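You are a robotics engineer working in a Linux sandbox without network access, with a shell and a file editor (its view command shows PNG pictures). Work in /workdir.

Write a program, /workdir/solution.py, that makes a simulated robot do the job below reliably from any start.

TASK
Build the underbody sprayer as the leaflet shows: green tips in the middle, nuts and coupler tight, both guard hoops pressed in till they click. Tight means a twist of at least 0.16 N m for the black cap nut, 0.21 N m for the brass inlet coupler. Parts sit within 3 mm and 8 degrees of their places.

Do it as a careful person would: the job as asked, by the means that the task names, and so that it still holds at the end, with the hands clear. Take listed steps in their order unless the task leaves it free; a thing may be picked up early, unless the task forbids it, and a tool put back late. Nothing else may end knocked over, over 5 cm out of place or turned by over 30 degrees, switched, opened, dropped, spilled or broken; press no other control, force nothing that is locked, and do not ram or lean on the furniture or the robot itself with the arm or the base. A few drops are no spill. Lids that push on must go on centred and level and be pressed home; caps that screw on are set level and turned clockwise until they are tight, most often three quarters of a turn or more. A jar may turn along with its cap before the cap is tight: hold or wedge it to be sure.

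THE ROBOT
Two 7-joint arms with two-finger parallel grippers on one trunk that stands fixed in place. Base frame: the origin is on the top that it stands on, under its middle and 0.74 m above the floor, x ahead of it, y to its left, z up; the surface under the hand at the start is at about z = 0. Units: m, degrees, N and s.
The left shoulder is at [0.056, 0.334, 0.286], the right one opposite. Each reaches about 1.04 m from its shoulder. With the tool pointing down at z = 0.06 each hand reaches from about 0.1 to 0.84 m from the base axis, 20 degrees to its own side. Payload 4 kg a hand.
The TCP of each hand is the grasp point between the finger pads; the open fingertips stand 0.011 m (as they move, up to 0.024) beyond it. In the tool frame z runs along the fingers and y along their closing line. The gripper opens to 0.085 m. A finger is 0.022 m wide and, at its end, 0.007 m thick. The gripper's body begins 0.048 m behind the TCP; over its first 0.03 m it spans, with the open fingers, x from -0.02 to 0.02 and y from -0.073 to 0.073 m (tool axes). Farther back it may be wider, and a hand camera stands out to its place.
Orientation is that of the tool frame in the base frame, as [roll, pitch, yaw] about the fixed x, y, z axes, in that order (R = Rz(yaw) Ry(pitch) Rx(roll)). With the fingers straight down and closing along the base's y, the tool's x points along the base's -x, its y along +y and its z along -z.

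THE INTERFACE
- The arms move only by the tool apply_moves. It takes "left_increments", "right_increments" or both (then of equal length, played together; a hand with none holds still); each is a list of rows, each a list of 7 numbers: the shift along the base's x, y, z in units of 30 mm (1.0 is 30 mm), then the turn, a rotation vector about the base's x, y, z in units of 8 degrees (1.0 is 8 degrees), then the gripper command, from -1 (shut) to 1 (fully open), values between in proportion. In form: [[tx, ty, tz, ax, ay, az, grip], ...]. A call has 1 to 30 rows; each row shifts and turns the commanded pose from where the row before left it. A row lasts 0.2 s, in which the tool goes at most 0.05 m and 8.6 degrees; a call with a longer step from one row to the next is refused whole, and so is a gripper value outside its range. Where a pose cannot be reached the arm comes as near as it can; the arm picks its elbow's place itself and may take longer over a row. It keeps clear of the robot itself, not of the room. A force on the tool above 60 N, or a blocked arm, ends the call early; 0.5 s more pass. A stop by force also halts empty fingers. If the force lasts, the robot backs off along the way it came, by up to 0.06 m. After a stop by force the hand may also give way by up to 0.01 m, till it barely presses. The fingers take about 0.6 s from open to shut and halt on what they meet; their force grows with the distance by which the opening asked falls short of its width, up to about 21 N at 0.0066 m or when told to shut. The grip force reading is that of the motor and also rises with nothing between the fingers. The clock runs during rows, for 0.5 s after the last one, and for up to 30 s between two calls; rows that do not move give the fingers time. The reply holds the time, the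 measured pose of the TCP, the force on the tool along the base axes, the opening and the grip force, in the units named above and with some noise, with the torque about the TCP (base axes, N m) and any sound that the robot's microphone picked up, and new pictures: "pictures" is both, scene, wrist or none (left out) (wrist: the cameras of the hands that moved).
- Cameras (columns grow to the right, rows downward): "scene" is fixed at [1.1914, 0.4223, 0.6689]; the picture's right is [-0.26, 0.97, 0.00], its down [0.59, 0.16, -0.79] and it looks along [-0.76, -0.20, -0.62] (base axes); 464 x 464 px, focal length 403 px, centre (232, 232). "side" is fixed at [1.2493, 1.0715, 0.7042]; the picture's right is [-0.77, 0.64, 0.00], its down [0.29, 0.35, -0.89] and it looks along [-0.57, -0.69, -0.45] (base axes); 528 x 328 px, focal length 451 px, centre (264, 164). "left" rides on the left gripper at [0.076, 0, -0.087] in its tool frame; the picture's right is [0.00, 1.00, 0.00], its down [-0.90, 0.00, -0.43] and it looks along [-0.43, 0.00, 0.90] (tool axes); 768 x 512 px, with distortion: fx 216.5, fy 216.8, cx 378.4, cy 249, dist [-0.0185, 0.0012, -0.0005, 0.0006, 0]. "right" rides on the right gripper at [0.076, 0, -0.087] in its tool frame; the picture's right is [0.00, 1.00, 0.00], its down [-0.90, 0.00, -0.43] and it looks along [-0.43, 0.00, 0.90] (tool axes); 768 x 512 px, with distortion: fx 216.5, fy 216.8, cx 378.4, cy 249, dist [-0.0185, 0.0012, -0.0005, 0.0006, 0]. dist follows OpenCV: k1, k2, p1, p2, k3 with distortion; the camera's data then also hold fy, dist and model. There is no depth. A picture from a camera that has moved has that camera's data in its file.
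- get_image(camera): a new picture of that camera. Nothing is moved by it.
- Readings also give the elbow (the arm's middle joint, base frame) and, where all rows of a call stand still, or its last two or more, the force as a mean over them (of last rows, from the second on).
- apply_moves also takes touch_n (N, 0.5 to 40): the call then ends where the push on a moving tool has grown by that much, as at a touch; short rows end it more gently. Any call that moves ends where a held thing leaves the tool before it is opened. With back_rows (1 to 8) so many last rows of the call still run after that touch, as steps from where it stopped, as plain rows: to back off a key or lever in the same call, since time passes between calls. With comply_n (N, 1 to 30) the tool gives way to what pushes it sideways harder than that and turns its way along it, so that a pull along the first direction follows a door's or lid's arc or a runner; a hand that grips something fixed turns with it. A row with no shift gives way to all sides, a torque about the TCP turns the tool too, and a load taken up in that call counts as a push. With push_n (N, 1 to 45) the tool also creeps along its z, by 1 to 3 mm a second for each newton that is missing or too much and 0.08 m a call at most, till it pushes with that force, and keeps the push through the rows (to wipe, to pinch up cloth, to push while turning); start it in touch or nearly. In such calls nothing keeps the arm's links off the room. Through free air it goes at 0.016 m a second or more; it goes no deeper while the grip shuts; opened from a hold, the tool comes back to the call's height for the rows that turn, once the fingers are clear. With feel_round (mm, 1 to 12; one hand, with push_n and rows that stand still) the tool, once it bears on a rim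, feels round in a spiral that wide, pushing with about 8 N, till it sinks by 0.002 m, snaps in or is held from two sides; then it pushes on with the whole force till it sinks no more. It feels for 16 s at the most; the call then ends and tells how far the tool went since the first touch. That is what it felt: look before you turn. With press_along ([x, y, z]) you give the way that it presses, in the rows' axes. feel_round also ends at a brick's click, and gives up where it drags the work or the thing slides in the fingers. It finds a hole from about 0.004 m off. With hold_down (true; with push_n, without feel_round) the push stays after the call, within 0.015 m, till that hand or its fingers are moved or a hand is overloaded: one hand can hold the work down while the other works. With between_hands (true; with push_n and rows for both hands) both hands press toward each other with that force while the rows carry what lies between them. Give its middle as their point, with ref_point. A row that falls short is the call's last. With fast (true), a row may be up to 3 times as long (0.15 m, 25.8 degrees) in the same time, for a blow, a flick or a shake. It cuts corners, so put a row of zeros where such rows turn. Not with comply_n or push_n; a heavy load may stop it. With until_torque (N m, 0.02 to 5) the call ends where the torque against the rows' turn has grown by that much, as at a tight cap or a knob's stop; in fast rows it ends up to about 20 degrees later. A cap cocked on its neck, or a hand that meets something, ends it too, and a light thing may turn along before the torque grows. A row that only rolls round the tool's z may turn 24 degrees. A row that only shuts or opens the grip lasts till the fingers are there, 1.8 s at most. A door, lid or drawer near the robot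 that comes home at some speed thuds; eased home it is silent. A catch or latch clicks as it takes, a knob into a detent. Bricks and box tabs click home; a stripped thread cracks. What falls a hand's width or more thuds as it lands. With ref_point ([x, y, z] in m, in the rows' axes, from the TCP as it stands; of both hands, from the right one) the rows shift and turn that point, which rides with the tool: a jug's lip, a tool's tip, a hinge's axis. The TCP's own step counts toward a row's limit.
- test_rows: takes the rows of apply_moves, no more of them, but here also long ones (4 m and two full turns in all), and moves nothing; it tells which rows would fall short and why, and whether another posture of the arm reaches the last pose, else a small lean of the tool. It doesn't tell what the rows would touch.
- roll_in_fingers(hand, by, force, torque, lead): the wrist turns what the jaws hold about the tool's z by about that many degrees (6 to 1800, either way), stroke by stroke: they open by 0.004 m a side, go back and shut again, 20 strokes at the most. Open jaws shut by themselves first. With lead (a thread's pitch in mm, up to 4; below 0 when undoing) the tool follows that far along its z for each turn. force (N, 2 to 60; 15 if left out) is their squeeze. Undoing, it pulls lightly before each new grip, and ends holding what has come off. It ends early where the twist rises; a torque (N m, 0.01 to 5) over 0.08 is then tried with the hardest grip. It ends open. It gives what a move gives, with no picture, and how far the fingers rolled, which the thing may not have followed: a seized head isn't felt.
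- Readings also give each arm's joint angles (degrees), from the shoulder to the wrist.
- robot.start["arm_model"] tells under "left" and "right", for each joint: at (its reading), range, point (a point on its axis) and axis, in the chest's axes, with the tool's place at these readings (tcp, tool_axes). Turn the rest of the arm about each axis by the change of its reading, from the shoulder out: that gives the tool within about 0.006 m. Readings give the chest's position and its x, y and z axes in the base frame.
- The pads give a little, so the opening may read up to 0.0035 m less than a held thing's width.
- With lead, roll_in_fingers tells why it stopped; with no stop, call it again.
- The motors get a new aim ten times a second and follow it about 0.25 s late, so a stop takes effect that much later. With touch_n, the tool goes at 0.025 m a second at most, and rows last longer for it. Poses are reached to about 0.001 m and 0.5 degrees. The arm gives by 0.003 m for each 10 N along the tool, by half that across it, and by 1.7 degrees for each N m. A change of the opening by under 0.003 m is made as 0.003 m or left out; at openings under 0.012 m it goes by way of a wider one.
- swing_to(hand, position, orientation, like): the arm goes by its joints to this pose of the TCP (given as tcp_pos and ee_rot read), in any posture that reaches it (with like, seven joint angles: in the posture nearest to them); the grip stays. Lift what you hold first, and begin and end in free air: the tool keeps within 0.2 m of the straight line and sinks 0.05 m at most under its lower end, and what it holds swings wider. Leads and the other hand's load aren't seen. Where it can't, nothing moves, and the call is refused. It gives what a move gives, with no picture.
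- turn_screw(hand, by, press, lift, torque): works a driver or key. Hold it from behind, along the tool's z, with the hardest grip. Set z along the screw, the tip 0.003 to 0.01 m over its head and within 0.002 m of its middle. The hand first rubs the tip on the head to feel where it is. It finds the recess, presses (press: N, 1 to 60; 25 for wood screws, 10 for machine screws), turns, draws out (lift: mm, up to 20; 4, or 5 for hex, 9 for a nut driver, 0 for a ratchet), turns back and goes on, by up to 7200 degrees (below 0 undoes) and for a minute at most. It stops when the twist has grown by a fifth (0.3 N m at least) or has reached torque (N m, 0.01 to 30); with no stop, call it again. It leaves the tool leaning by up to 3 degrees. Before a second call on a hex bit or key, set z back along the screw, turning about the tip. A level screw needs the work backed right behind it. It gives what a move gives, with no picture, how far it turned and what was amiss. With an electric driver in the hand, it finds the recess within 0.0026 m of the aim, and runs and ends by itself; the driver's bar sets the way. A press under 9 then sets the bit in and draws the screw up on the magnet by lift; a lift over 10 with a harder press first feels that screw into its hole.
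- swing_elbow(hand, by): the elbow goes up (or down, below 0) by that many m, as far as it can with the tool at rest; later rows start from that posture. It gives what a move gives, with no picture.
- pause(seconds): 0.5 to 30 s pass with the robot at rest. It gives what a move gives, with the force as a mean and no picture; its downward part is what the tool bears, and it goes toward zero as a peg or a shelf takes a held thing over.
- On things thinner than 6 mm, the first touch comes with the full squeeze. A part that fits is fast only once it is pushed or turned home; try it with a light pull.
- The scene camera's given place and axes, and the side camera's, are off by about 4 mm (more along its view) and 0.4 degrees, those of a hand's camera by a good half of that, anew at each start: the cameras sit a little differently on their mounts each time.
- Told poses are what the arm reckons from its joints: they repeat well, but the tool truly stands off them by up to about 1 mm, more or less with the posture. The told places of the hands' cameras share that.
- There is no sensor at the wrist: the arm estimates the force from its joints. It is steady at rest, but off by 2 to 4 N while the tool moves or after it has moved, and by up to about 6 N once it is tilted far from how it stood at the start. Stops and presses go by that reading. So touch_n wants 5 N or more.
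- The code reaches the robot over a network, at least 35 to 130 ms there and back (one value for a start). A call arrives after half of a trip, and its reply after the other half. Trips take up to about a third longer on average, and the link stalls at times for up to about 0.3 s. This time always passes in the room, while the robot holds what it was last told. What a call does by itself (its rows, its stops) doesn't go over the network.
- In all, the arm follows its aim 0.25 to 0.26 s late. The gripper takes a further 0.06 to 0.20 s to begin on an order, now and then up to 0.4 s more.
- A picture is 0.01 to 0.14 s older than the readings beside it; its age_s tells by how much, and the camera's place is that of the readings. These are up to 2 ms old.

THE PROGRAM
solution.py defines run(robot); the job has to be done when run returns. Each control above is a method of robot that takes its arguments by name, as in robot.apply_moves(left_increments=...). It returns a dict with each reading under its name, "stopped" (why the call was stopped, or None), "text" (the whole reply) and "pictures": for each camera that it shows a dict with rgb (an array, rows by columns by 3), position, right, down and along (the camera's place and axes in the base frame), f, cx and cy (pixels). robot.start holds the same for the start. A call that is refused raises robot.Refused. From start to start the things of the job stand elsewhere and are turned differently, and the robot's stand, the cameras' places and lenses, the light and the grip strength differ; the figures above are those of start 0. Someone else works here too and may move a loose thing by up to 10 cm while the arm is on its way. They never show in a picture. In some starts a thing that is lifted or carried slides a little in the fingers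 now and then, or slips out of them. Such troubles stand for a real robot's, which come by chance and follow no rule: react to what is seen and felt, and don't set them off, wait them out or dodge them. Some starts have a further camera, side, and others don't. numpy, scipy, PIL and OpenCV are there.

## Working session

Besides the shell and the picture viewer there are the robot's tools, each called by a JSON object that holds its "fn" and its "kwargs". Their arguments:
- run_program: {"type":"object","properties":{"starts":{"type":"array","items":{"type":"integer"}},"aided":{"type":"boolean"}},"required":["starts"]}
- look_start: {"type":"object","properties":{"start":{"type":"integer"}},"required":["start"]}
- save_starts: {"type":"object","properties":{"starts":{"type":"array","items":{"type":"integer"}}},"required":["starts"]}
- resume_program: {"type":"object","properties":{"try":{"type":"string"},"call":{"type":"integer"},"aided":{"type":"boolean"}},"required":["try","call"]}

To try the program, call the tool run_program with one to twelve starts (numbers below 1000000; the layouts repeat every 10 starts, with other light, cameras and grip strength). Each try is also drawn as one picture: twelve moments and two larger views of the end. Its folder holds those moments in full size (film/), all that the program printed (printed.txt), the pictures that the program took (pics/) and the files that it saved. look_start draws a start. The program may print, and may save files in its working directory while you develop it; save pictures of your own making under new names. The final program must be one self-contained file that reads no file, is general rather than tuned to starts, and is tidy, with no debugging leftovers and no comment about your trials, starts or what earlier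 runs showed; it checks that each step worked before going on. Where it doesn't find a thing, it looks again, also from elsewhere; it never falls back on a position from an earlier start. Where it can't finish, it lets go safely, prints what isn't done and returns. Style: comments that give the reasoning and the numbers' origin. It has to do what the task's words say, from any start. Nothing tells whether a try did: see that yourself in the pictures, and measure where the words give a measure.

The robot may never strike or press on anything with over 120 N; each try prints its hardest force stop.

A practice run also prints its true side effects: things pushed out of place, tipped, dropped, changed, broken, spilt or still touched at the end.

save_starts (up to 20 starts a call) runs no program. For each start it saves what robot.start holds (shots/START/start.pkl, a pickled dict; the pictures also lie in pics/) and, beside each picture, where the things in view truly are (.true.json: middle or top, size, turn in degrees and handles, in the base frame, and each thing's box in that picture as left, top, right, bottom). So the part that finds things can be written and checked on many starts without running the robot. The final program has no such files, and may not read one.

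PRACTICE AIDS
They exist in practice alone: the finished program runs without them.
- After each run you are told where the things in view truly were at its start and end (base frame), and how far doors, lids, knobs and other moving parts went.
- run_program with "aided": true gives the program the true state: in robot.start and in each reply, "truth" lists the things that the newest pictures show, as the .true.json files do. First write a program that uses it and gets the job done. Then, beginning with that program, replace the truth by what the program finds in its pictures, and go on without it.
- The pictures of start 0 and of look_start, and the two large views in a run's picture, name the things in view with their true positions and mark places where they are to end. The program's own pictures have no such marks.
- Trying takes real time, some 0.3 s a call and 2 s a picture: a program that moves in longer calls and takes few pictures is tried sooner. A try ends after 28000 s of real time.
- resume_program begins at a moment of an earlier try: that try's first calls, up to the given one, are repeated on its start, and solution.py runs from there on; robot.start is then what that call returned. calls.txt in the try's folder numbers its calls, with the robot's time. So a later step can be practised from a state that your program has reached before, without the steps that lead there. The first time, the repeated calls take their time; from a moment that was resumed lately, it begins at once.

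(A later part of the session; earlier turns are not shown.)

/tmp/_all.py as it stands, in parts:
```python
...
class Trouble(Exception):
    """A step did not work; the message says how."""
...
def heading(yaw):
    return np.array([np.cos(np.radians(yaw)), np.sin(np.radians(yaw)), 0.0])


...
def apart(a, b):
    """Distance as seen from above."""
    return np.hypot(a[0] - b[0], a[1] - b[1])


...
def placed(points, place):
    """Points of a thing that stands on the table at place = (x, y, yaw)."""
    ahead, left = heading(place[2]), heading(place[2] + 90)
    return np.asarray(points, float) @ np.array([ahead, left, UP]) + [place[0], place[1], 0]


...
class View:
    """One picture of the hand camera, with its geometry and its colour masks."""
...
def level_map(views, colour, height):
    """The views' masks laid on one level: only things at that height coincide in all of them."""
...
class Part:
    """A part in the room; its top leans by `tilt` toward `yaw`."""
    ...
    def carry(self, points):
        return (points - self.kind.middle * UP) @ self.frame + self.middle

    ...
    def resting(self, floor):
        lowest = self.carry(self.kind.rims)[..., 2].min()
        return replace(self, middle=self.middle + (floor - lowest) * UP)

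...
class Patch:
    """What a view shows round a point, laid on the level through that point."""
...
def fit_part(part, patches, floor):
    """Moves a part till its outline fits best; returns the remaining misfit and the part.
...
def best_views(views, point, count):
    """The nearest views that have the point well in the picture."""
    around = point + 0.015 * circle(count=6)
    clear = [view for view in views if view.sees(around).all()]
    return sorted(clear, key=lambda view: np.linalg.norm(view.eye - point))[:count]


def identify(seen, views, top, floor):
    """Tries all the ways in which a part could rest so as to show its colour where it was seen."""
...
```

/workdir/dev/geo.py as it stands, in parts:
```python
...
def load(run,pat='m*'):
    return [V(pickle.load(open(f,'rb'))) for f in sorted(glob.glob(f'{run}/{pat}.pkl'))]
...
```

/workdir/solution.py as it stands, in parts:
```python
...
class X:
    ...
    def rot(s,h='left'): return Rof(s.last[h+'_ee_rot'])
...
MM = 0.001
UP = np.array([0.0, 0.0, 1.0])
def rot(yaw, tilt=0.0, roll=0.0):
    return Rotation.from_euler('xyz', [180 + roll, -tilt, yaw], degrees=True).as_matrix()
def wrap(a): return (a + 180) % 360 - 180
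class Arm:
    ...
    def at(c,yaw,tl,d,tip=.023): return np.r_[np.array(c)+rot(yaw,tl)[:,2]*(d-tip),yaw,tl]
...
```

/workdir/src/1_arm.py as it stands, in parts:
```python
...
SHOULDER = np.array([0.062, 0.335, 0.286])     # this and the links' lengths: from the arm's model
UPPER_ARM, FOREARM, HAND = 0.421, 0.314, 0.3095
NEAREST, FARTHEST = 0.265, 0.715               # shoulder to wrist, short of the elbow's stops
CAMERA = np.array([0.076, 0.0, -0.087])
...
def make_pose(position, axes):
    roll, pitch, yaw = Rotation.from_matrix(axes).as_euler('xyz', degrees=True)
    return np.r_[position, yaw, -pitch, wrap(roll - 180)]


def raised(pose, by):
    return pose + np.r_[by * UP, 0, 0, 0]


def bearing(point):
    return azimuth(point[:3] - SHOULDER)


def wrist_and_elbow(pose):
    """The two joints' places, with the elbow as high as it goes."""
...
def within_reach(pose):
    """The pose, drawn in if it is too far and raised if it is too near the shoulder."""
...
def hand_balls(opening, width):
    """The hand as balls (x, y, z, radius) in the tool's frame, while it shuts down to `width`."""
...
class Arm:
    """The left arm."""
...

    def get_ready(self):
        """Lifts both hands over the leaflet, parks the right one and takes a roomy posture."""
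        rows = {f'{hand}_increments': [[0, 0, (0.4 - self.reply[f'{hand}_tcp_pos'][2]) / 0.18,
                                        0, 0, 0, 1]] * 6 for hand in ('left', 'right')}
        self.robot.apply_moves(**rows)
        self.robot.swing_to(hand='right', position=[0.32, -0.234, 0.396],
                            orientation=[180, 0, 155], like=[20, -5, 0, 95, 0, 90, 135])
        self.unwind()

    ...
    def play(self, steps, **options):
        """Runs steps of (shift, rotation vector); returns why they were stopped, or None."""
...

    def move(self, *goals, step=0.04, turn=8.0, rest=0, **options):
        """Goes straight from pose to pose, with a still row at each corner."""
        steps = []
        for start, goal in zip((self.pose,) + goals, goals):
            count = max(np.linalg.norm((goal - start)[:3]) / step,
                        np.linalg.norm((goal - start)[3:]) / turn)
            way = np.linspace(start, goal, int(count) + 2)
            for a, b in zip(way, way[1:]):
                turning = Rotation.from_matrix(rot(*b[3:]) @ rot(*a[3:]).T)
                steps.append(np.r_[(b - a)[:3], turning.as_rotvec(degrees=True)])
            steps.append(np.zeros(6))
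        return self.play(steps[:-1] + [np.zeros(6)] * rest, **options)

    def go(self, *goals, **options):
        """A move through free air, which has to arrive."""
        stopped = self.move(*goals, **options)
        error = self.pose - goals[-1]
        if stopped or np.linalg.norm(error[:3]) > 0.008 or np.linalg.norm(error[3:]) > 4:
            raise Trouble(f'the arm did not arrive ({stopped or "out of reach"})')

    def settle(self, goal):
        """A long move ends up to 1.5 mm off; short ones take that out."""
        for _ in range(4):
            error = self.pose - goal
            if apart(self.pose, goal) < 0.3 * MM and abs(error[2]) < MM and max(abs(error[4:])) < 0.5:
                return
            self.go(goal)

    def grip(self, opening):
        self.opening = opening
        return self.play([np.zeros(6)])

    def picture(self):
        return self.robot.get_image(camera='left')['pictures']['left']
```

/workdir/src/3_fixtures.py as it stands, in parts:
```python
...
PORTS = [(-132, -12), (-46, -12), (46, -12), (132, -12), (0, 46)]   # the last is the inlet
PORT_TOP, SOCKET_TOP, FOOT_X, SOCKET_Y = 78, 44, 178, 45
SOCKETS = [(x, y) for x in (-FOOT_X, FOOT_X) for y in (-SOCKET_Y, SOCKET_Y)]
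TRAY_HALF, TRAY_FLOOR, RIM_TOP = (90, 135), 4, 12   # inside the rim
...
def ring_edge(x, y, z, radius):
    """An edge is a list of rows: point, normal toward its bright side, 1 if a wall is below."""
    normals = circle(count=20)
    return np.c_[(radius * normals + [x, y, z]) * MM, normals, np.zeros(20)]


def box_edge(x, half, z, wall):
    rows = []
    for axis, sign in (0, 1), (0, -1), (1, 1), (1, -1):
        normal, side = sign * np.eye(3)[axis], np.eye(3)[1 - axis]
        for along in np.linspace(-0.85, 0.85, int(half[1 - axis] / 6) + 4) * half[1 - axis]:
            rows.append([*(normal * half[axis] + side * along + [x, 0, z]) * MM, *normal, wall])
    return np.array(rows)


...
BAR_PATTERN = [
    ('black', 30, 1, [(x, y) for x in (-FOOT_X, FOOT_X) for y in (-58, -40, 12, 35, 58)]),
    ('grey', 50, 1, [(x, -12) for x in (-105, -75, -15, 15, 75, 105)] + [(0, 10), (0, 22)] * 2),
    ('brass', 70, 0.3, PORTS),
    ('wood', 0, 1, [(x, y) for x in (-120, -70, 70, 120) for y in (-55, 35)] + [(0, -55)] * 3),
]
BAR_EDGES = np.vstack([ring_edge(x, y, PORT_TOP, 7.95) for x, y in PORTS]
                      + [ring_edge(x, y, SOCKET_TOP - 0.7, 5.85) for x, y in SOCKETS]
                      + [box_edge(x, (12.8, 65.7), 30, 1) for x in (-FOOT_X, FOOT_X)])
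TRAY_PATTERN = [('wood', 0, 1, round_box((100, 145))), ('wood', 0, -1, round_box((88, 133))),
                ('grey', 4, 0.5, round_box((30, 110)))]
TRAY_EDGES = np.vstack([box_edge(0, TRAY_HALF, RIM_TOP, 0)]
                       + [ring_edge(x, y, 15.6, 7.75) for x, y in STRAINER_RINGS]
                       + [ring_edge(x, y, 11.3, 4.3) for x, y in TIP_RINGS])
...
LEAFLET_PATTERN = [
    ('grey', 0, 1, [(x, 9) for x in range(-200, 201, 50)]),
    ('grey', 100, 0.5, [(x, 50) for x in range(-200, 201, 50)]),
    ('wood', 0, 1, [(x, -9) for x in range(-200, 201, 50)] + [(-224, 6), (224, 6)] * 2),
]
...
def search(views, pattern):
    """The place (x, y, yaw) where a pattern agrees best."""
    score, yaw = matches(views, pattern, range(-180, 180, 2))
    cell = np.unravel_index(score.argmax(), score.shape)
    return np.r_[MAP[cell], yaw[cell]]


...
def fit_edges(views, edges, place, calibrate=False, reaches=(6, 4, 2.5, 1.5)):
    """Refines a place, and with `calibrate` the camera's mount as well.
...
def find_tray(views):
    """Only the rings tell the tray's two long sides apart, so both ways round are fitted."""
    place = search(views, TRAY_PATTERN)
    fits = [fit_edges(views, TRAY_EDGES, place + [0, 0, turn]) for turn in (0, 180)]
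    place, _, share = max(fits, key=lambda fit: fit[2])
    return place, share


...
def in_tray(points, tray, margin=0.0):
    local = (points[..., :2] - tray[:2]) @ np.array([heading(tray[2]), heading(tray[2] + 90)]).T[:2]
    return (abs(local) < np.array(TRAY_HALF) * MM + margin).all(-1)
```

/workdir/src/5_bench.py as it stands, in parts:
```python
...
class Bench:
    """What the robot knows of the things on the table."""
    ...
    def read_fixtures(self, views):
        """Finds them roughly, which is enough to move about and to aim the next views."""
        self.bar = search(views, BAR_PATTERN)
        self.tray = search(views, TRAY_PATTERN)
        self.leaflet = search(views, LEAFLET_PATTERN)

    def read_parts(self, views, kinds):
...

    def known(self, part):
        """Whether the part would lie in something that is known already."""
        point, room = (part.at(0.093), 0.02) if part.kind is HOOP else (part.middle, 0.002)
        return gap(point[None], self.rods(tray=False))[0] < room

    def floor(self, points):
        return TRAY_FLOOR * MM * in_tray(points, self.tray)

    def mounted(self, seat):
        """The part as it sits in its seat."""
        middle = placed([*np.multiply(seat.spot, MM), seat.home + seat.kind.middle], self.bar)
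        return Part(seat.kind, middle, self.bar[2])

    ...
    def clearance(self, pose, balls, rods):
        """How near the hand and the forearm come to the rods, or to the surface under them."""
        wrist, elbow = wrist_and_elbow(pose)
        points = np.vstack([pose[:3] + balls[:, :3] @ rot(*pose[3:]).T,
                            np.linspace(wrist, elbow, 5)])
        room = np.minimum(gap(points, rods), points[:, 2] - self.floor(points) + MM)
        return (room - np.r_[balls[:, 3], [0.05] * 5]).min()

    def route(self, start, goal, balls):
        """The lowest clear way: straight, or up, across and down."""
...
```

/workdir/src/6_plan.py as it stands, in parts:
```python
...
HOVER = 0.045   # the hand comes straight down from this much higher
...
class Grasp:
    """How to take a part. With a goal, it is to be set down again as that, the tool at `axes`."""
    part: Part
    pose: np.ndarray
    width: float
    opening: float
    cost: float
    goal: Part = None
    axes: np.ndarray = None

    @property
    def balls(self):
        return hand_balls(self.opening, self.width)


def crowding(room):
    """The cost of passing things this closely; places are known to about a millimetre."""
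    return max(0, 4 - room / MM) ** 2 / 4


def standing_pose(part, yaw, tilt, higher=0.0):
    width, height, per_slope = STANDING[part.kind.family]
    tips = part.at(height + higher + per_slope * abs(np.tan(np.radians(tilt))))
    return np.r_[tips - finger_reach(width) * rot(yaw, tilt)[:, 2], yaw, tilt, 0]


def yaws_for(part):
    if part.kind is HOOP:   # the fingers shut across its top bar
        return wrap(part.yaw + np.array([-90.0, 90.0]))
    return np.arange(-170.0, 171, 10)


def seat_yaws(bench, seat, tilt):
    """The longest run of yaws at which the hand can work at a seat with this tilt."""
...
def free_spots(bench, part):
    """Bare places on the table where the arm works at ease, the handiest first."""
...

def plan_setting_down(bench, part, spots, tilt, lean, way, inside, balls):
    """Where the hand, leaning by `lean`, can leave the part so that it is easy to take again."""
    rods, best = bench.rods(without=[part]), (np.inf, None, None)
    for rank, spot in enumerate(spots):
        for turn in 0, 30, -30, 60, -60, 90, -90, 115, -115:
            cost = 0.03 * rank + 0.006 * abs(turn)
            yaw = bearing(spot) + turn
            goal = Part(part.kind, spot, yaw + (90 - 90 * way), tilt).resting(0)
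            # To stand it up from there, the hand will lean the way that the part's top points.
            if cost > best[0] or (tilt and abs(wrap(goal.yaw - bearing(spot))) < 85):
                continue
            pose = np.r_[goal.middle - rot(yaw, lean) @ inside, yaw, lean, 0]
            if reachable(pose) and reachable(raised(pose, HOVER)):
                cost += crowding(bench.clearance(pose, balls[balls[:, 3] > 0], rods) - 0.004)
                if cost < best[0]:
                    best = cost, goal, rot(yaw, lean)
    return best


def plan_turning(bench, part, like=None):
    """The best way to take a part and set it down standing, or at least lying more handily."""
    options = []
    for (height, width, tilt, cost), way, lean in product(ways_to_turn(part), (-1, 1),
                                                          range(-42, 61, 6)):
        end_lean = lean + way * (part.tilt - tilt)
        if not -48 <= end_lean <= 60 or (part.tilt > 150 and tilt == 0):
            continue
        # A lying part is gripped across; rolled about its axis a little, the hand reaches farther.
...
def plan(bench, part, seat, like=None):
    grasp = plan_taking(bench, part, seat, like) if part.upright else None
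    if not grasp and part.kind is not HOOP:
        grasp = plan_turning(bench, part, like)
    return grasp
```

```bash
cd /workdir; python3 - <<'E'
s=open('src/6_plan.py').read()
a=s.index('def plan_setting_down'); b=s.index('def plan_turning')
s=s[:a]+'''def plan_setting_down(bench, part, spots, tilt, lean, way, inside, balls):
    """Where the hand, leaning by `lean`, can leave the part so that it is easy to take again."""
    rods, best = bench.rods(without=[part]), (np.inf, None, None)
    for (rank, spot), turn in product(enumerate(spots), (0, 30, -30, 60, -60, 90, -90, 115, -115)):
        cost, yaw = 0.03 * rank + 0.006 * abs(turn), bearing(spot) + turn
        if cost > best[0]:
            continue
        goal = Part(part.kind, spot, wrap(yaw + 90 - 90 * way), tilt).resting(0)
        pose = np.r_[goal.middle - rot(yaw, lean) @ inside, yaw, lean, 0]
        poses = [pose, raised(pose, HOVER)]
        if tilt:   # to stand it up from there, the hand will come from the side of its top
            poses.append(np.r_[goal.middle + 0.012 * UP, wrap(goal.yaw + 180), 48, 0])
        if all(map(reachable, poses)):
            room = min(bench.clearance(pose, balls[balls[:, 3] > 0], rods) for pose in poses)
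            cost += crowding(room - 0.004)
            if cost < best[0]:
                best = cost, goal, rot(yaw, lean)
    return best


'''+s[b:]
open('src/6_plan.py','w').write(s)
s=open('src/1_arm.py').read()
s=s.replace("0.265, 0.715","0.26, 0.715 ")
a=s.index('    def move(self'); b=s.index('    def go(self')
s=s[:a]+'''    def follow(self, poses, **options):
        """Goes through the poses, one to a row."""
        turning = lambda a, b: Rotation.from_matrix(rot(*b[3:]) @ rot(*a[3:]).T)
        return self.play([np.r_[(b - a)[:3], turning(a, b).as_rotvec(degrees=True)]
                          for a, b in zip([self.pose, *poses], poses)], **options)

    def move(self, *goals, step=0.045, rest=0, **options):
        """Goes straight from pose to pose, with a still row at each corner."""
        poses = []
        for start, goal in zip((self.pose, *goals), goals):
            count = max(np.linalg.norm((goal - start)[:3]) / step,
                        np.linalg.norm((goal - start)[3:]) / 7.5)
            poses += [*np.linspace(start, goal, int(count) + 2)[1:], goal]
        return self.follow(poses[:-1] + [goals[-1]] * rest, **options)

'''+s[b:]
s=s.replace("""    def get_ready(self):""","""    @property
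    def clicked(self):
        heard = [line for line in self.reply['text'].splitlines() if line.startswith('heard')]
        return any(sound in line for line in heard for sound in ('snap', 'click'))

    def get_ready(self):""")
open('src/1_arm.py','w').write(s)
s=open('src/5_bench.py').read()
s=s.replace("""    def known(self, part):""","""    def refresh(self, target, view):
        \"\"\"Refits a part from straight above, and the tray and the standing parts round it.\"\"\"
        if in_tray(target.middle, self.tray, 0.04):
            tray, _, share = fit_edges([view], TRAY_EDGES, self.tray, reaches=(3, 1.5))
            if share < 0.15:
                raise Trouble('the tray is not where it was')
            self.tray = tray
        for part in self.loose:
            near = part.upright and apart(part.middle, target.middle) < 0.06 and part.kind is not HOOP
            if part is target or (near and best_views([view], part.middle, 1)):
                patch = Patch(view, part.kind, part.middle, self.top)
                _, found = fit_part(part, [patch], self.floor(part.middle))
                if found.score > 0.6 and part.upright:
                    part.middle, part.yaw = found.middle, found.yaw
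                elif found.score < (0.6 if part is target else 0.2):
                    raise Trouble(f'a {part.kind.name} is not where it was')
        if target.kind is NUT and target.upright:
            # Shadows blur a nut's colour, but not the edges of its top.
            top = target.at(0.025)
            edges = np.vstack([ring_edge(0, 0, top[2] / MM, radius) for radius in (7, 16)])
            target.middle[:2] = fit_edges([view], edges, np.r_[top[:2], 0], reaches=(3, 2, 1.5))[0][:2]

    def locate(self, seat, view):
        \"\"\"The part as it is to sit, placed by what a view shows of the seat itself.\"\"\"
        part = self.mounted(seat)
        if seat.under:
            under = self.see_mounted(seat.under, view)
            part.middle[:2] = under.middle[:2]
            return part
        edges = FOOT_EDGES if seat.kind is HOOP else ring_edge(0, 0, PORT_TOP, BORE)
        place, _, share = fit_edges([view], edges, np.r_[part.middle[:2], part.yaw])
        if share < 0.5:
            raise Trouble(f'the seat for the {seat.kind.name} is not where it was')
        part.middle[:2], part.yaw = place[:2], place[2]
        return part

    def see_mounted(self, seat, view):
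        part = self.mounted(seat)
        _, found = fit_part(part, [Patch(view, seat.kind, part.middle, self.top)], seat.home)
        if found.score < 0.5 or apart(found.middle, part.middle) > 0.005:
            raise Trouble(f'the {seat.kind.name} is not seen in its seat')
        return found

    def known(self, part):""")
open('src/5_bench.py','w').write(s)
s=open('src/3_fixtures.py').read()
a=s.index('BAR_EDGES ='); b=s.index('TRAY_PATTERN =')
s=s[:a]+'''FOOT_EDGES = np.vstack([ring_edge(0, y, SOCKET_TOP - 0.7, 5.85) for y in (-SOCKET_Y, SOCKET_Y)]
                       + [box_edge((12.8, 65.7), 30, 1)])
BAR_EDGES = np.vstack([ring_edge(x, y, PORT_TOP, BORE) for x, y in PORTS]
                      + [FOOT_EDGES + x * MM * np.eye(7)[0] for x in (-FOOT_X, FOOT_X)])
'''+s[b:]
s=s.replace("def box_edge(x, half, z, wall)","def box_edge(half, z, wall)").replace("+ [x, 0, z]) * MM, *normal","+ z * UP) * MM, *normal").replace("box_edge(0, TRAY_HALF","box_edge(TRAY_HALF")
s=s.replace("PORT_TOP, SOCKET_TOP, FOOT_X, SOCKET_Y = 78, 44, 178, 45","PORT_TOP, BORE, SOCKET_TOP, FOOT_X, SOCKET_Y = 78, 7.95, 44, 178, 45")
open('src/3_fixtures.py','w').write(s)
E
cat > src/7_job.py <<'E'


# ---------------------------------------------------------------- the job

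PITCH = 0.003 / 360                      # of the threads, for each degree
TIGHT = {NUT: 0.16, COUPLER: 0.21}       # N m, from the task
# A part is well inside its seat once its base is this low. For a nut or the coupler that is
# on the thread's start; a hoop's legs slide in that far before its clips are met.
INSIDE = {'strainer': 0.066, 'tip': 0.0835, 'nut': 0.079, 'coupler': 0.079, 'hoop': 0.037}
# Where to try again (mm, in the tool's x and y). The fingers centre a part along y only.
NUDGES = [(0, 0), (1, 0), (-1, 0), (0, 1), (0, -1), (2.2, 0), (-2.2, 0)]


class Job:
    def __init__(self, robot):
        self.arm, self.bench = Arm(robot), Bench()
        self.mount = None     # the hand camera's error, once it is measured
        self.held = None      # the grasp whose part is in the fingers
        self.inside = None    # that part's middle, in the tool's frame
        self.load = np.zeros((0, 4))
        self.surveys = 0

    # -------- moving and looking

    def balls(self):
        opening = round(max(self.arm.opening, self.arm.width), 3)
        return np.vstack([hand_balls(opening, opening), self.load])

    def travel(self, goal, **options):
        self.arm.go(*self.bench.route(self.arm.pose, goal, self.balls()), **options)
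        if self.held and self.arm.width < self.held.width - 0.0045:
            raise Trouble(f'the {self.held.part.kind.name} slipped')

    def view(self):
        mount = np.zeros(6) if self.mount is None else self.mount
        return View(self.arm.picture(), mount, self.arm.pose, self.arm.width)

    def look_at(self, point, yaw, tilt, height=0.16):
        """Puts the camera straight over a point, or as near to that as there is room for."""
        axes, rods = rot(yaw, np.clip(tilt, -21, 21)), self.bench.rods()
        for higher, aside in sorted(product(np.arange(0, 0.25, 0.02), (0, 0.025, 0.05, 0.075)), key=sum):
            eye = point + (height + higher) * UP + aside * heading(yaw)
            pose = within_reach(make_pose(eye - axes @ CAMERA, axes))
            if (self.bench.clearance(pose, self.balls(), rods) > 0.018
                    and apart(wrist_and_elbow(pose)[0], SHOULDER) > 0.12):
                break
        self.travel(pose, rest=1)
        return self.view()

    def survey(self, kinds):
        """Finds everything afresh. No two surveys look from the same places."""
        bench, views = self.bench, []
        shift = 0.03 * heading(137 * self.surveys) * (self.surveys > 0)
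        self.surveys += 1
        if self.mount is None:
            for pose in (0.35, 0.22, 0.33, 0, 0, 0), (0.45, 0.17, 0.33, -70, 0, 0):
                self.arm.go(np.r_[shift, 0, 0, 0] + pose, rest=1)
                views.append(self.view())
            bench.read_fixtures(views)

        # Three sides of the bar show its place and, the first time, how the camera sits.
        middle = np.r_[bench.bar[:2], 0] + shift
        close = [self.look_at(middle + 0.07 * heading(yaw), yaw, tilt, 0.29)
                 for yaw, tilt in ((-75, 0), (65, 0), (0, 5))]
        views += close
        bar, mount, share = fit_edges(close, BAR_EDGES, search(views, BAR_PATTERN), self.mount is None)
        if share < 0.25:
            raise Trouble('the bar is not clearly seen')
        bench.bar = bar
        if self.mount is None:
            self.mount = mount
            for view in views:
                view.aim(mount)

        if HOOP in kinds:
            orange = cv2.GaussianBlur(level_map(views, 'orange', 0.08), (0, 0), 10)
            middle = np.r_[MAP.reshape(-1, 2)[(orange * bench.top).argmax()], 0] + shift
            for step, yaw in ((0.1, 0.02, 0), -75), ((0, -0.07, 0), -90), ((0.05, 0, 0), -30):
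                views.append(self.look_at(middle + step, max(yaw, bearing(middle) - 60), -7, 0.31))
        else:
            for side in -0.16, 0, 0.15:
                point = np.r_[bench.tray[:2], 0] + shift + [-0.02, side, 0]
                views.append(self.look_at(point, bearing(point) / 2, 8, 0.24))
            bench.tray, share = find_tray(views)
            if share < 0.15:
                raise Trouble('the tray is not clearly seen')
        bench.leaflet = search(views, LEAFLET_PATTERN)
        bench.read_parts(views, kinds)

    # -------- taking and setting down

    def take(self, grasp, seat):
        """Looks, grips and lifts. Does nothing more if the part lies otherwise than was thought."""
        arm, bench, part = self.arm, self.bench, grasp.part
        arm.opening = max(grasp.opening, 0.04)
        above = self.look_at(part.middle, *grasp.pose[3:5], 0.19 if part.kind is HOOP else 0.16)
        bench.refresh(part, above)
        grasp = self.replan(part, seat, grasp)
        self.travel(raised(grasp.pose, HOVER), rest=1)

        # A second view tells how it lies, and that nobody has moved it meanwhile.
        found = identify(part, [above, self.view()], bench.top, bench.floor(part.middle))
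        if found.score < 0.55 or apart(found.middle, part.middle) > 0.006:
            raise Trouble(f'the {part.kind.name} is not where it was')
        if not (found.upright and part.upright):
            surprise = abs(found.tilt - part.tilt) > 20
            part.middle, part.yaw, part.tilt = found.middle, found.yaw, found.tilt
            if surprise:
                return
            grasp = self.replan(part, seat, grasp)
        arm.opening = grasp.opening
        self.travel(raised(grasp.pose, HOVER))
        arm.settle(raised(grasp.pose, HOVER))
        if arm.move(raised(grasp.pose, 0.004), grasp.pose, step=0.005, touch_n=8):
            if arm.pose[2] > grasp.pose[2] + 0.004:
                raise Trouble(f'the fingers met something beside the {part.kind.name}')
            arm.go(raised(arm.pose, 0.001))
        arm.grip(0)
        if not -0.0035 < arm.width - grasp.width < 0.003:
            arm.grip(grasp.opening + 0.004)
            raise Trouble(f'the fingers missed the {part.kind.name}')

        pose, axes = arm.pose, rot(*arm.pose[3:])
        self.held, self.inside = replace(grasp, pose=pose), (part.middle - pose[:3]) @ axes * [1, 0, 1]
        rims = part.carry(part.kind.rims[:, ::4].reshape(-1, 3))
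        self.load = np.c_[(rims - pose[:3]) @ axes, np.zeros(len(rims))]
        bench.loose.remove(part)
        arm.go(raised(pose, 0.02), raised(pose, HOVER), step=0.008)

    def replan(self, part, seat, grasp):
        grasp = plan(self.bench, part, seat, like=grasp.pose)
        if not grasp:
            raise Trouble(f'the {part.kind.name} is out of reach')
        return grasp

    def carrying(self, part, axes):
        """The pose that brings the held part to where `part` is."""
        return make_pose(part.middle - axes @ self.inside, axes)

    def let_go(self):
        self.arm.grip(self.arm.width + 0.008)
        self.held, self.load = None, self.load[:0]

    def rise(self):
        self.arm.go(raised(self.arm.pose, 0.012), raised(self.arm.pose, HOVER), step=0.015)

    def set_down(self, goal, axes):
        pose = self.carrying(goal, axes)
        self.travel(raised(pose, HOVER))
        if not self.arm.move(raised(pose, 0.008), step=0.005, touch_n=8):
            self.arm.move(raised(pose, -0.002), step=0.001, touch_n=5)
        self.let_go()
        self.bench.loose.append(goal)
        self.rise()

    # -------- putting parts in

    def put(self, seat):
        arm, bench, tilt = self.arm, self.bench, self.held.pose[4]
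        yaws = seat_yaws(bench, seat, 7 * round(tilt / 7))
        if not yaws:
            raise Trouble(f'no room at the seat for the {seat.kind.name}')
        goal = bench.mounted(seat)
        ahead = bearing(goal.middle)
        last = np.clip(ahead - 80, yaws[0], max(yaws[0], yaws[-1] - 160))
        yaw = min(last + 160, yaws[-1]) if seat.kind in TIGHT else min(yaws, key=lambda y: abs(y - ahead))
        mouth = np.r_[goal.middle[:2], seat.entry]
        goal = bench.locate(seat, self.look_at(mouth, yaw, tilt))
        if seat.kind is HOOP:
            yaw = min(yaws_for(goal), key=lambda y: abs(y - yaw))

        goal = self.insert(seat, goal, rot(yaw, tilt))
        if seat.kind in TIGHT:
            self.screw(goal, yaw, last, tilt)
        elif seat.kind is HOOP:
            self.press()
        self.let_go()
        seat.filled = True
        self.rise()
        if seat.kind not in TIGHT:
            try:
                bench.see_mounted(seat, self.look_at(mouth, yaw, tilt))
            except Trouble:
                seat.filled = False
                raise

    def insert(self, seat, goal, axes):
        """Lowers the held part gently; where it lands on the rim, tries beside that.

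        Returns the part as it then sits.
        """
        arm = self.arm
        home = self.carrying(goal, axes)
        over = raised(home, seat.entry - seat.home + 0.004)
        self.travel(raised(over, 0.02))
        for x, y in NUDGES:
            nudge = np.r_[placed([x * MM, y * MM, 0], (0, 0, home[3])), 0, 0, 0]
            arm.go(over + nudge, step=0.01)
            arm.settle(over + nudge)
            # The stop comes 0.3 s late, so slow rows keep the push under 10 N.
            arm.move(raised(home, -0.002) + nudge, step=0.0012, touch_n=6)
            short = arm.pose[2] - home[2]
            if arm.width < self.held.width - 0.0045:
                raise Trouble(f'the {seat.kind.name} slipped')
            if seat.home + short < INSIDE[seat.kind.family]:
                return replace(goal, middle=goal.middle + nudge[:3] + short * UP)
            arm.go(np.r_[arm.pose[:2], over[2:]], step=0.005)
        raise Trouble(f'the {seat.kind.name} would not go in')

    def stroke(self, cap, first, last, tilt, lead=0.0, row=20, **options):
        """Turns the hand about the cap's axis; returns how far it went clockwise, and any stop."""
        yaws = np.linspace(first, last, int(abs(first - last) / row) + 2)[1:]
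        poses = [raised(standing_pose(cap, yaw, tilt), lead * (yaw - first)) for yaw in yaws]
        start = self.arm.pose[3]
        stopped = self.arm.follow(poses, **options)
        return start - self.arm.pose[3], stopped

    def screw(self, cap, first, last, tilt):
        """Screws a cap down stroke by stroke. It has some 790 degrees to go to its seat."""
        arm = self.arm
        # The first quarter turn is pressed, so that the thread takes.
        pose = arm.pose
        poses = [np.r_[self.carrying(cap, rot(yaw, tilt))[:2], pose[2], yaw, tilt, 0]
                 for yaw in np.arange(first - 7.5, max(last, first - 120), -7.5)]
        arm.follow(poses, push_n=5)
        turned = pose[3] - arm.pose[3]
        cap.middle[2] += arm.pose[2] - pose[2]
        free = [arm.twist]
        while turned < 1500:
            if arm.pose[3] < last + 35:
                arm.grip(0.041)
                self.stroke(cap, arm.pose[3], first, tilt, fast=True)
                arm.settle(standing_pose(cap, first, tilt))
                free.append(arm.twist)
                arm.grip(0)
                if not 0.028 < arm.width < 0.035:
                    raise Trouble(f'the {cap.kind.name} is not on its thread')
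            went, stopped = self.stroke(cap, arm.pose[3], last + 25, tilt, PITCH, fast=True,
                                        until_torque=0.25)
            turned += went
            cap.middle[2] = max(cap.middle[2] - went * PITCH, 0.081)
            if stopped or arm.twist - np.median(free) > 0.15 or turned > 900:
                if self.tighten(cap, tilt, np.median(free)) >= TIGHT[cap.kind]:
                    return
        raise Trouble(f'the {cap.kind.name} does not get tight')

    def tighten(self, cap, tilt, zero):
        """Twists on in small steps till the fingers slip; returns the twist that was held."""
        twists = []
        for count in range(1, 9):
            self.arm.play([[0, 0, 0, 0, 0, -3]] + [np.zeros(6)] * 3)
            twists.append(self.arm.twist - zero)
            if count == 3 and max(twists) < 0.12:
                break
        return np.convolve(twists, np.ones(3) / 3, 'valid').max()

    def press(self):
        """Presses a hoop home; its clips take at about 17 N."""
        clicked = False
        for force in 22, 30, 38:
            self.arm.move(raised(self.arm.pose, -0.016), step=0.001, touch_n=force)
            clicked |= self.arm.clicked
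            if clicked:
                return
            self.arm.go(raised(self.arm.pose, 0.001))
        raise Trouble('the hoop did not click')

    # -------- the steps

    def next_move(self, seats):
        """The easiest grasp for any of the empty seats; standing parts go first and make room."""
        choices = []
        for kind in dict.fromkeys(seat.kind for seat in seats):
            seat = max((seat for seat in seats if seat.kind is kind),
                       key=lambda seat: apart(self.bench.mounted(seat).middle, SHOULDER))
            for part in self.bench.loose:
                grasp = plan(self.bench, part, seat) if part.kind is kind else None
                if grasp:
                    choices.append((grasp.cost + 6 * bool(grasp.goal), len(choices), grasp, seat))
        if not choices:
            raise Trouble('no part for ' + ', '.join(seat.kind.name for seat in seats) + ' is in reach')
        return min(choices)[2:]

    def recover(self, kinds):
        """Gets the hand clear, looks at everything again and sets down what it still holds."""
        arm = self.arm
        if self.held and arm.width < self.held.width - 0.0045:
            self.let_go()
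        arm.move(within_reach(raised(arm.pose, 0.06)), step=0.015)
        self.survey(kinds)
        if self.held:
            part, lean = self.held.part, self.held.pose[4]
            way = 1 if abs(wrap(self.held.pose[3] - part.yaw)) < 90 else -1
            _, goal, axes = plan_setting_down(self.bench, part, free_spots(self.bench, part), part.tilt,
                                              lean, way, self.inside, self.held.balls)
            if not goal:
                raise Trouble(f'no room to set the {part.kind.name} down')
            self.set_down(goal, axes)

    def do_step(self, seats, kinds, lost):
        """Fills the seats of one step of the leaflet; `lost` asks for a survey first."""
        troubles = 0
        for _ in range(12 * len(seats)):
            empty = [seat for seat in seats if not seat.filled]
            if not empty or troubles > 7:
                break
            try:
                if lost:
                    self.recover(kinds)
                    lost = False
                grasp, seat = self.next_move(empty)
                self.take(grasp, seat)
                if self.held and self.held.goal:
                    self.set_down(self.held.goal, self.held.axes)
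                elif self.held:
                    self.put(seat)
            except Trouble as trouble:
                print(f'Trying again: {trouble}.')
                troubles, lost = troubles + 1, True
        return all(seat.filled for seat in seats)

    def build(self):
        self.arm.get_ready()
        strainers, tips, caps, hoops = self.bench.steps
        small = [NUT, COUPLER, RED, BLUE, GREEN, YELLOW]
        return (self.do_step(strainers, small, True) and self.do_step(tips, small, False)
                and self.do_step(caps, small, False) and self.do_step(hoops, [HOOP], True))

    def withdraw(self):
        self.arm.move(within_reach(raised(self.arm.pose, max(0.33 - self.arm.pose[2], 0))))


def run(robot):
    job = Job(robot)
    done = job.build()
    job.withdraw()
    missing = [seat.kind.name for seat in sum(job.bench.steps, []) if not seat.filled]
    print('The sprayer is built.' if done else f'Not fitted: {", ".join(missing)}.')
E
cat > dev/hook.py <<'E'


# ======== development hooks
import pickle as _pk, time as _time, traceback as _tb
np.set_printoptions(precision=4, suppress=True, linewidth=250)
_log = open('log.txt', 'w'); _S = {'n': 0, 't': 0, 'calls': 0}
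_print = print
def L(*a):
    _log.write('%6.1f ' % _S['t'] + ' '.join(str(b) for b in a) + '\n'); _log.flush()
def print(*a):
    L('PRINT', *a); _print('%.0f s:' % _S['t'], *a)
def _mm(p): return ' '.join('%.1f' % v for v in np.asarray(p) * ([1000] * 3 + [1] * 3)[:len(p)])
def _part(p): return '%s [%s] yaw %.0f tilt %.0f score %.2f' % (p.kind.name, _mm(p.middle), wrap(p.yaw), p.tilt, p.score)
def _grasp(g): return 'None' if not g else '%s pose [%s] open %.1f cost %.1f' % (_part(g.part), _mm(g.pose), g.opening * 1000, g.cost) + (' -> %s tool %s' % (_part(g.goal), make_pose(np.zeros(3), g.axes)[3:].round()) if g.goal else '')
class _Robot:
    def __init__(s, r): s.r = r; s.start = r.start; s.Refused = r.Refused
    def __getattr__(s, name):
        f = getattr(s.r, name)
        def call(**kw):
            _S['calls'] += 1
            r = f(**kw)
            if name == 'get_image':
                _S['truth'] = r.get('truth'); return r
            _S['t'] = r['time_s']; e = r['left_ee_rot']
            rows = kw.get('left_increments', [])
            extra = [l for l in r['text'].split('\n') if not l.startswith(('left', 'right', 'chest', 'time_s', 'truth', 'stopped', 'pictures')) and l.strip()]
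            L('  #%d' % _S['calls'], name[:5], len(rows), {k: v for k, v in kw.items() if 'incr' not in k} or '', 'p [%s]' % _mm([*r['left_tcp_pos'], e[2], -e[1], wrap(e[0] - 180)]), 'F', r['left_ft_force'], 'Mz', r['left_moment'][2], 'w %.1f' % (r['left_grip_width'] * 1000), 'J', [round(j) for j in r['left_joint angles']], 'ez %.2f' % r['left_elbow'][2], ('STOP ' + r['stopped'][:110]) if r['stopped'] else '', ' | '.join(x[:160] for x in extra if not (r['stopped'] and r['stopped'][:30] in x)))
            return r
        return call
def _wrap(owner, name, after=None, before=None):
    g = globals(); f = getattr(owner, name) if owner else g[name]
    def w(*a, **k):
        if before: before(*a, **k)
        r = f(*a, **k)
        if after: after(r, *a, **k)
        return r
    setattr(owner, name, w) if owner else g.__setitem__(name, w)
def _saveview(v, job):
    d = dict(v.picture); d.update(pose=job.arm.pose, width=job.arm.width, mount=job.mount, truth=_S.get('truth'), inside=job.inside if job.held else None, held=job.held.part.kind.name if job.held else None, bar=job.bench.bar, tray=job.bench.tray)
    d['rgb'] = cv2.imencode('.png', d['rgb'])[1]
    _pk.dump(d, open('v%03d.pkl' % _S['n'], 'wb')); L('VIEW', _S['n']); _S['n'] += 1
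    if job.held and job.held.part.upright and job.bench.top is not None:
        p = replace(job.held.part, middle=job.arm.pose[:3] + rot(*job.arm.pose[3:]) @ job.inside, yaw=job.held.part.yaw + job.arm.pose[3] - job.held.pose[3])
        _, f = _fit(p, [Patch(v, p.kind, p.middle, job.bench.top)], p.at(0)[2])
        L('INHAND', p.kind.name, 'shift', _mm((f.middle - p.middle) @ rot(job.arm.pose[3])), 'score %.2f' % f.score, 'inside', _mm(job.inside))
_fit = fit_part
_wrap(Job, 'view', _saveview)
_wrap(Job, 'survey', lambda r, j, *a: [L('SURVEY bar', j.bench.bar, 'tray', j.bench.tray, 'leaflet', j.bench.leaflet, 'mount', j.mount)] + [L('   ', _part(p)) for p in j.bench.loose])
_wrap(Job, 'take', before=lambda j, g, s: L('TAKE', _grasp(g), 'for', s.spot))
_wrap(Job, 'replan', lambda r, *a: L('REPLAN', _grasp(r)))
_wrap(Job, 'put', lambda r, j, s: L('DONE', s.kind.name, s.spot), lambda j, s: L('PUT', s.kind.name, s.spot))
_wrap(Job, 'insert', lambda r, j, s, *a: L('INSERTED base z %.1f' % (r.at(0)[2] * 1000)))
_wrap(Job, 'tighten', lambda r, j, c, t, z: L('TIGHTEN %.2f zero %.2f' % (r, z)))
_wrap(Job, 'set_down', before=lambda j, g, a: L('SETDOWN', _part(g)))
_wrap(Bench, 'locate', lambda r, b, s, v: L('LOCATE', _part(r), 'off bar model', _mm(r.middle - b.mounted(s).middle)))
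_wrap(Bench, 'see_mounted', lambda r, b, s, v: L('SEEN', _part(r)))
_wrap(None, 'fit_edges', lambda r, v, e, *a, **k: L('edges', len(e), r[0], 'share %.2f' % r[2]))
_wrap(None, 'identify', lambda r, s, v, *a: len(v) == 2 and L('identify', _part(r)))
_run = run
def run(robot):
    t0 = _time.time()
    try:
        _run(_Robot(robot))
    except Exception:
        L(_tb.format_exc()); _print(_tb.format_exc()[-700:])
    _print('wall %.0f s, sim %.0f s, %d pictures' % (_time.time() - t0, _S['t'], _S['n']))
E
cat > mk.sh <<'E'
#!/bin/bash
# mk.sh [extra files]: builds solution.py; with "final" without the hooks
cd /workdir
if [ "$1" = final ]; then cat src/[0-9]_*.py > solution.py; else cat src/[0-9]_*.py dev/hook.py "$@" > solution.py; fi
python3 -m py_compile solution.py && wc -l solution.py
E
chmod +x mk.sh; python3 dev/t_plan.py 24 28 26 | cut -c1-170
cat > dev/short.py <<'E'
def _short(self):
    self.arm.get_ready()
    st, tips, caps, hoops = self.bench.steps
    small = [NUT, COUPLER, RED, BLUE, GREEN, YELLOW]
    return self.do_step(st[3:], small, True) and self.do_step(tips[3:], small, False) and self.do_step(caps[3:], small, False) and self.do_step(hoops, [HOOP], True)
Job.build = _short
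E
./mk.sh dev/short.py
```

```text
== 24
   brass coupler [ 0.654 -0.072  0.015] 336 86 cost 9.1 pose [655. -73.  31. -24.   6.   0.] open 0.042 -> [0.52  0.296 0.016] yaw 85 tilt 90 tool [85.  2. -0.] 0.4s
   brass coupler [0.52  0.296 0.016] 85 90 cost 2.6 pose [521. 309.  25. -95.  54.  -0.] open 0.042 -> [0.52  0.296 0.013] yaw 175 tilt 0 tool [ -5. -36.   0.] 0.3s
   [(-150, 80), (-140, 90), (-140, 90), (-140, 100), (-130, 100)] 3.1
== 28
   green tip [0.714 0.187 0.014] 262 109 cost 3.7 pose [713. 178.  32.  82.  36.   0.] open 0.029 -> [0.472 0.104 0.01 ] yaw -179 tilt 45 tool [  1. -28.   0.] 0.9s
   green tip [0.472 0.104 0.01 ] -179 45 cost 1.8 pose [456. 104.  27.   1.  42.   0.] open 0.022 -> [0.472 0.104 0.011] yaw 151 tilt 0 tool [-29.  -3.   0.] 0.5s
   brass coupler [ 0.642 -0.001  0.017] 9 88 cost 8.9 pose [641.  -1.  33.   9.   6.   0.] open 0.042 -> [0.472 0.104 0.016] yaw -144 tilt 90 tool [-144.    4.    0.] 0.5
   brass coupler [0.472 0.104 0.016] -144 90 cost 2.5 pose [461.  96.  24.  36.  60.   0.] open 0.042 -> [0.472 0.104 0.013] yaw 151 tilt 0 tool [-29. -30.   0.] 0.4s
   [None, (-130, 100), (-130, 100), (-130, 100), (-120, 110)] 4.3
== 26
   green tip [0.738 0.243 0.013] 296 107 cost 6.5 pose [739. 241.  36. -64.  -6.   0.] open 0.029 -> [0.52  0.248 0.01 ] yaw -101 tilt 45 tool [-101.   56.   -0.] 0.6s
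   green tip [0.52  0.248 0.01 ] -101 45 cost 2.1 pose [517. 232.  27.  79.  42.  -0.] open 0.022 -> [0.52  0.248 0.011] yaw 169 tilt 0 tool [-11.  -3.   0.] 0.5s
   brass coupler [0.696 0.085 0.019] 32 91 cost 8.9 pose [694.  84.  35.  32.   6.   0.] open 0.042 -> [0.52  0.224 0.016] yaw 76 tilt 90 tool [76.  7.  0.] 0.4s
   brass coupler [0.52  0.224 0.016] 76 90 cost 2.6 pose [ 523.  237.   25. -104.   54.   -0.] open 0.042 -> [0.52  0.224 0.013] yaw 166 tilt 0 tool [-14. -36.   0.] 0.3s
   [(-150, 90), (-150, 80), (-160, 80), (-160, 70), (-160, 80)] 4.2
1466 solution.py
```

```bash
cd /workdir; ls src; wc -l src/* solution.py; tail -8 solution.py
```

```text
0_head.py
1_arm.py
2_view.py
3_fixtures.py
4_parts.py
5_bench.py
6_plan.py
7_job.py
    66 src/0_head.py
   163 src/1_arm.py
   114 src/2_view.py
   153 src/3_fixtures.py
   217 src/4_parts.py
   162 src/5_bench.py
   181 src/6_plan.py
   338 src/7_job.py
  1466 solution.py
  2860 total
        L(_tb.format_exc()); _print(_tb.format_exc()[-700:])
    _print('wall %.0f s, sim %.0f s, %d pictures' % (_time.time() - t0, _S['t'], _S['n']))
def _short(self):
    self.arm.get_ready()
    st, tips, caps, hoops = self.bench.steps
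    small = [NUT, COUPLER, RED, BLUE, GREEN, YELLOW]
    return self.do_step(st[3:], small, True) and self.do_step(tips[3:], small, False) and self.do_step(caps[3:], small, False) and self.do_step(hoops, [HOOP], True)
Job.build = _short
```

{"fn": "run_program", "kwargs": {"starts": [0,6], "aided": true}}

```text
start 0: the program ran to its end; ended at 440 s after 240 calls; force stops 0; side effects: bar strainer1 is still touched; picture: runs/009_start0/film.png
truly, at the start (base frame, m): spray bar middle [0.39, 0.21, 0.039], turned 179.0 degrees; blue strainer middle [0.767, 0.335, 0.016], turned 61.0 degrees; yellow spray tip middle [0.722, 0.274, 0.016], turned -90.0 degrees; blue strainer middle [0.665, 0.332, 0.016], turned 132.0 degrees; green spray tip middle [0.722, 0.222, 0.016], turned -90.0 degrees; blue strainer middle [0.776, 0.191, 0.02], turned -173.0 degrees; green spray tip middle [0.756, 0.086, 0.015], turned -4.0 degrees; blue strainer middle [0.765, 0.246, 0.02], turned 151.0 degrees; yellow spray tip middle [0.722, 0.17, 0.016], turned -90.0 degrees; red strainer middle [0.759, 0.003, 0.016], turned 93.0 degrees; black cap nut middle [0.666, 0.274, 0.017], turned -90.0 degrees; black cap nut middle [0.716, 0.338, 0.013], turned 39.0 degrees; black cap nut middle [0.651, 0.195, 0.017], turned -46.0 degrees; black cap nut middle [0.666, 0.118, 0.017], turned -90.0 degrees; brass inlet coupler middle [0.565, 0.037, 0.016], turned -64.0 degrees; orange guard hoop middle [0.137, 0.177, 0.053], turned -175.0 degrees
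truly, at the end (base frame, m): spray bar middle [0.39, 0.21, 0.039], turned 179.0 degrees; blue strainer middle [0.52, 0.345, 0.016], turned 62.0 degrees; yellow spray tip middle [0.722, 0.274, 0.016], turned -90.0 degrees; blue strainer middle [0.181, 0.266, 0.299], turned 106.0 degrees; green spray tip middle [0.722, 0.222, 0.016], turned -90.0 degrees; blue strainer middle [0.776, 0.191, 0.02], turned -173.0 degrees; green spray tip middle [0.756, 0.086, 0.015], turned -4.0 degrees; blue strainer middle [0.765, 0.246, 0.02], turned 151.0 degrees; yellow spray tip middle [0.722, 0.17, 0.016], turned -90.0 degrees; red strainer middle [0.759, 0.003, 0.016], turned 93.0 degrees; black cap nut middle [0.666, 0.274, 0.017], turned -90.0 degrees; black cap nut middle [0.716, 0.338, 0.013], turned 39.0 degrees; black cap nut middle [0.651, 0.195, 0.017], turned -46.0 degrees; black cap nut middle [0.666, 0.118, 0.017], turned -90.0 degrees; brass inlet coupler middle [0.565, 0.037, 0.016], turned -64.0 degrees; orange guard hoop middle [0.137, 0.177, 0.053], turned -175.0 degrees
60 s: Trying again: the seat for the blue strainer is not where it was.
113 s: Trying again: the seat for the blue strainer is not where it was.
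164 s: Trying again: the seat for the blue strainer is not where it was.
220 s: Trying again: the seat for the blue strainer is not where it was.
273 s: Trying again: the seat for the blue strainer is not where it was.
330 s: Trying again: the seat for the blue strainer is not where it was.
383 s: Trying again: the seat for the blue strainer is not where it was.
438 s: Trying again: the seat for the blue strainer is not where it was.
440 s: Not fitted: blue strainer, blue strainer, blue strainer, blue strainer, red strainer, yellow tip, green tip, green tip, yellow tip, black nut, black nut, black nut, black nut, brass coupler, orange hoop, orange hoop.
wall 987 s, sim 440 s, 74 pictures

start 6: the program ran to its end; ended at 411 s after 233 calls; force stops 0; side effects: bar strainer0 is still touched; picture: runs/009_start6/film.png
truly, at the start (base frame, m): spray bar middle [0.416, 0.072, 0.039], turned 176.0 degrees; blue strainer middle [0.707, 0.33, 0.016], turned 89.0 degrees; yellow spray tip middle [0.646, 0.341, 0.011], turned 131.0 degrees; blue strainer middle [0.778, 0.222, 0.02], turned -90.0 degrees; green spray tip middle [0.739, 0.242, 0.012], turned 155.0 degrees; blue strainer middle [0.778, 0.17, 0.02], turned -90.0 degrees; green spray tip middle [0.722, 0.119, 0.016], turned -90.0 degrees; blue strainer middle [0.762, 0.132, 0.02], turned -152.0 degrees; yellow spray tip middle [0.722, 0.17, 0.016], turned -90.0 degrees; red strainer middle [0.776, 0.091, 0.02], turned 32.0 degrees; black cap nut middle [0.666, 0.274, 0.017], turned -90.0 degrees; black cap nut middle [0.666, 0.222, 0.017], turned -90.0 degrees; black cap nut middle [0.666, 0.17, 0.017], turned -90.0 degrees; black cap nut middle [0.666, 0.118, 0.017], turned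 -90.0 degrees; brass inlet coupler middle [0.707, 0.091, 0.02], turned 123.0 degrees; orange guard hoop middle [0.153, 0.158, 0.053], turned -171.0 degrees
truly, at the end (base frame, m): spray bar middle [0.416, 0.072, 0.039], turned 176.0 degrees; blue strainer middle [0.236, 0.152, 0.299], turned 16.0 degrees; yellow spray tip middle [0.646, 0.341, 0.011], turned 131.0 degrees; blue strainer middle [0.778, 0.222, 0.02], turned -90.0 degrees; green spray tip middle [0.739, 0.242, 0.012], turned 155.0 degrees; blue strainer middle [0.778, 0.17, 0.02], turned -90.0 degrees; green spray tip middle [0.722, 0.119, 0.016], turned -90.0 degrees; blue strainer middle [0.762, 0.132, 0.02], turned -152.0 degrees; yellow spray tip middle [0.722, 0.17, 0.016], turned -90.0 degrees; red strainer middle [0.776, 0.091, 0.02], turned 32.0 degrees; black cap nut middle [0.666, 0.274, 0.017], turned -90.0 degrees; black cap nut middle [0.666, 0.222, 0.017], turned -90.0 degrees; black cap nut middle [0.666, 0.17, 0.017], turned -90.0 degrees; black cap nut middle [0.666, 0.118, 0.017], turned -90.0 degrees; brass inlet coupler middle [0.707, 0.091, 0.02], turned 123.0 degrees; orange guard hoop middle [0.153, 0.158, 0.053], turned -171.0 degrees
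47 s: Trying again: the blue strainer is not where it was.
89 s: Trying again: the seat for the blue strainer is not where it was.
140 s: Trying again: the seat for the blue strainer is not where it was.
194 s: Trying again: the seat for the blue strainer is not where it was.
246 s: Trying again: the seat for the blue strainer is not where it was.
299 s: Trying again: the seat for the blue strainer is not where it was.
355 s: Trying again: the seat for the blue strainer is not where it was.
409 s: Trying again: the seat for the blue strainer is not where it was.
411 s: Not fitted: blue strainer, blue strainer, blue strainer, blue strainer, red strainer, yellow tip, green tip, green tip, yellow tip, black nut, black nut, black nut, black nut, brass coupler, orange hoop, orange hoop.
wall 880 s, sim 411 s, 73 pictures
```

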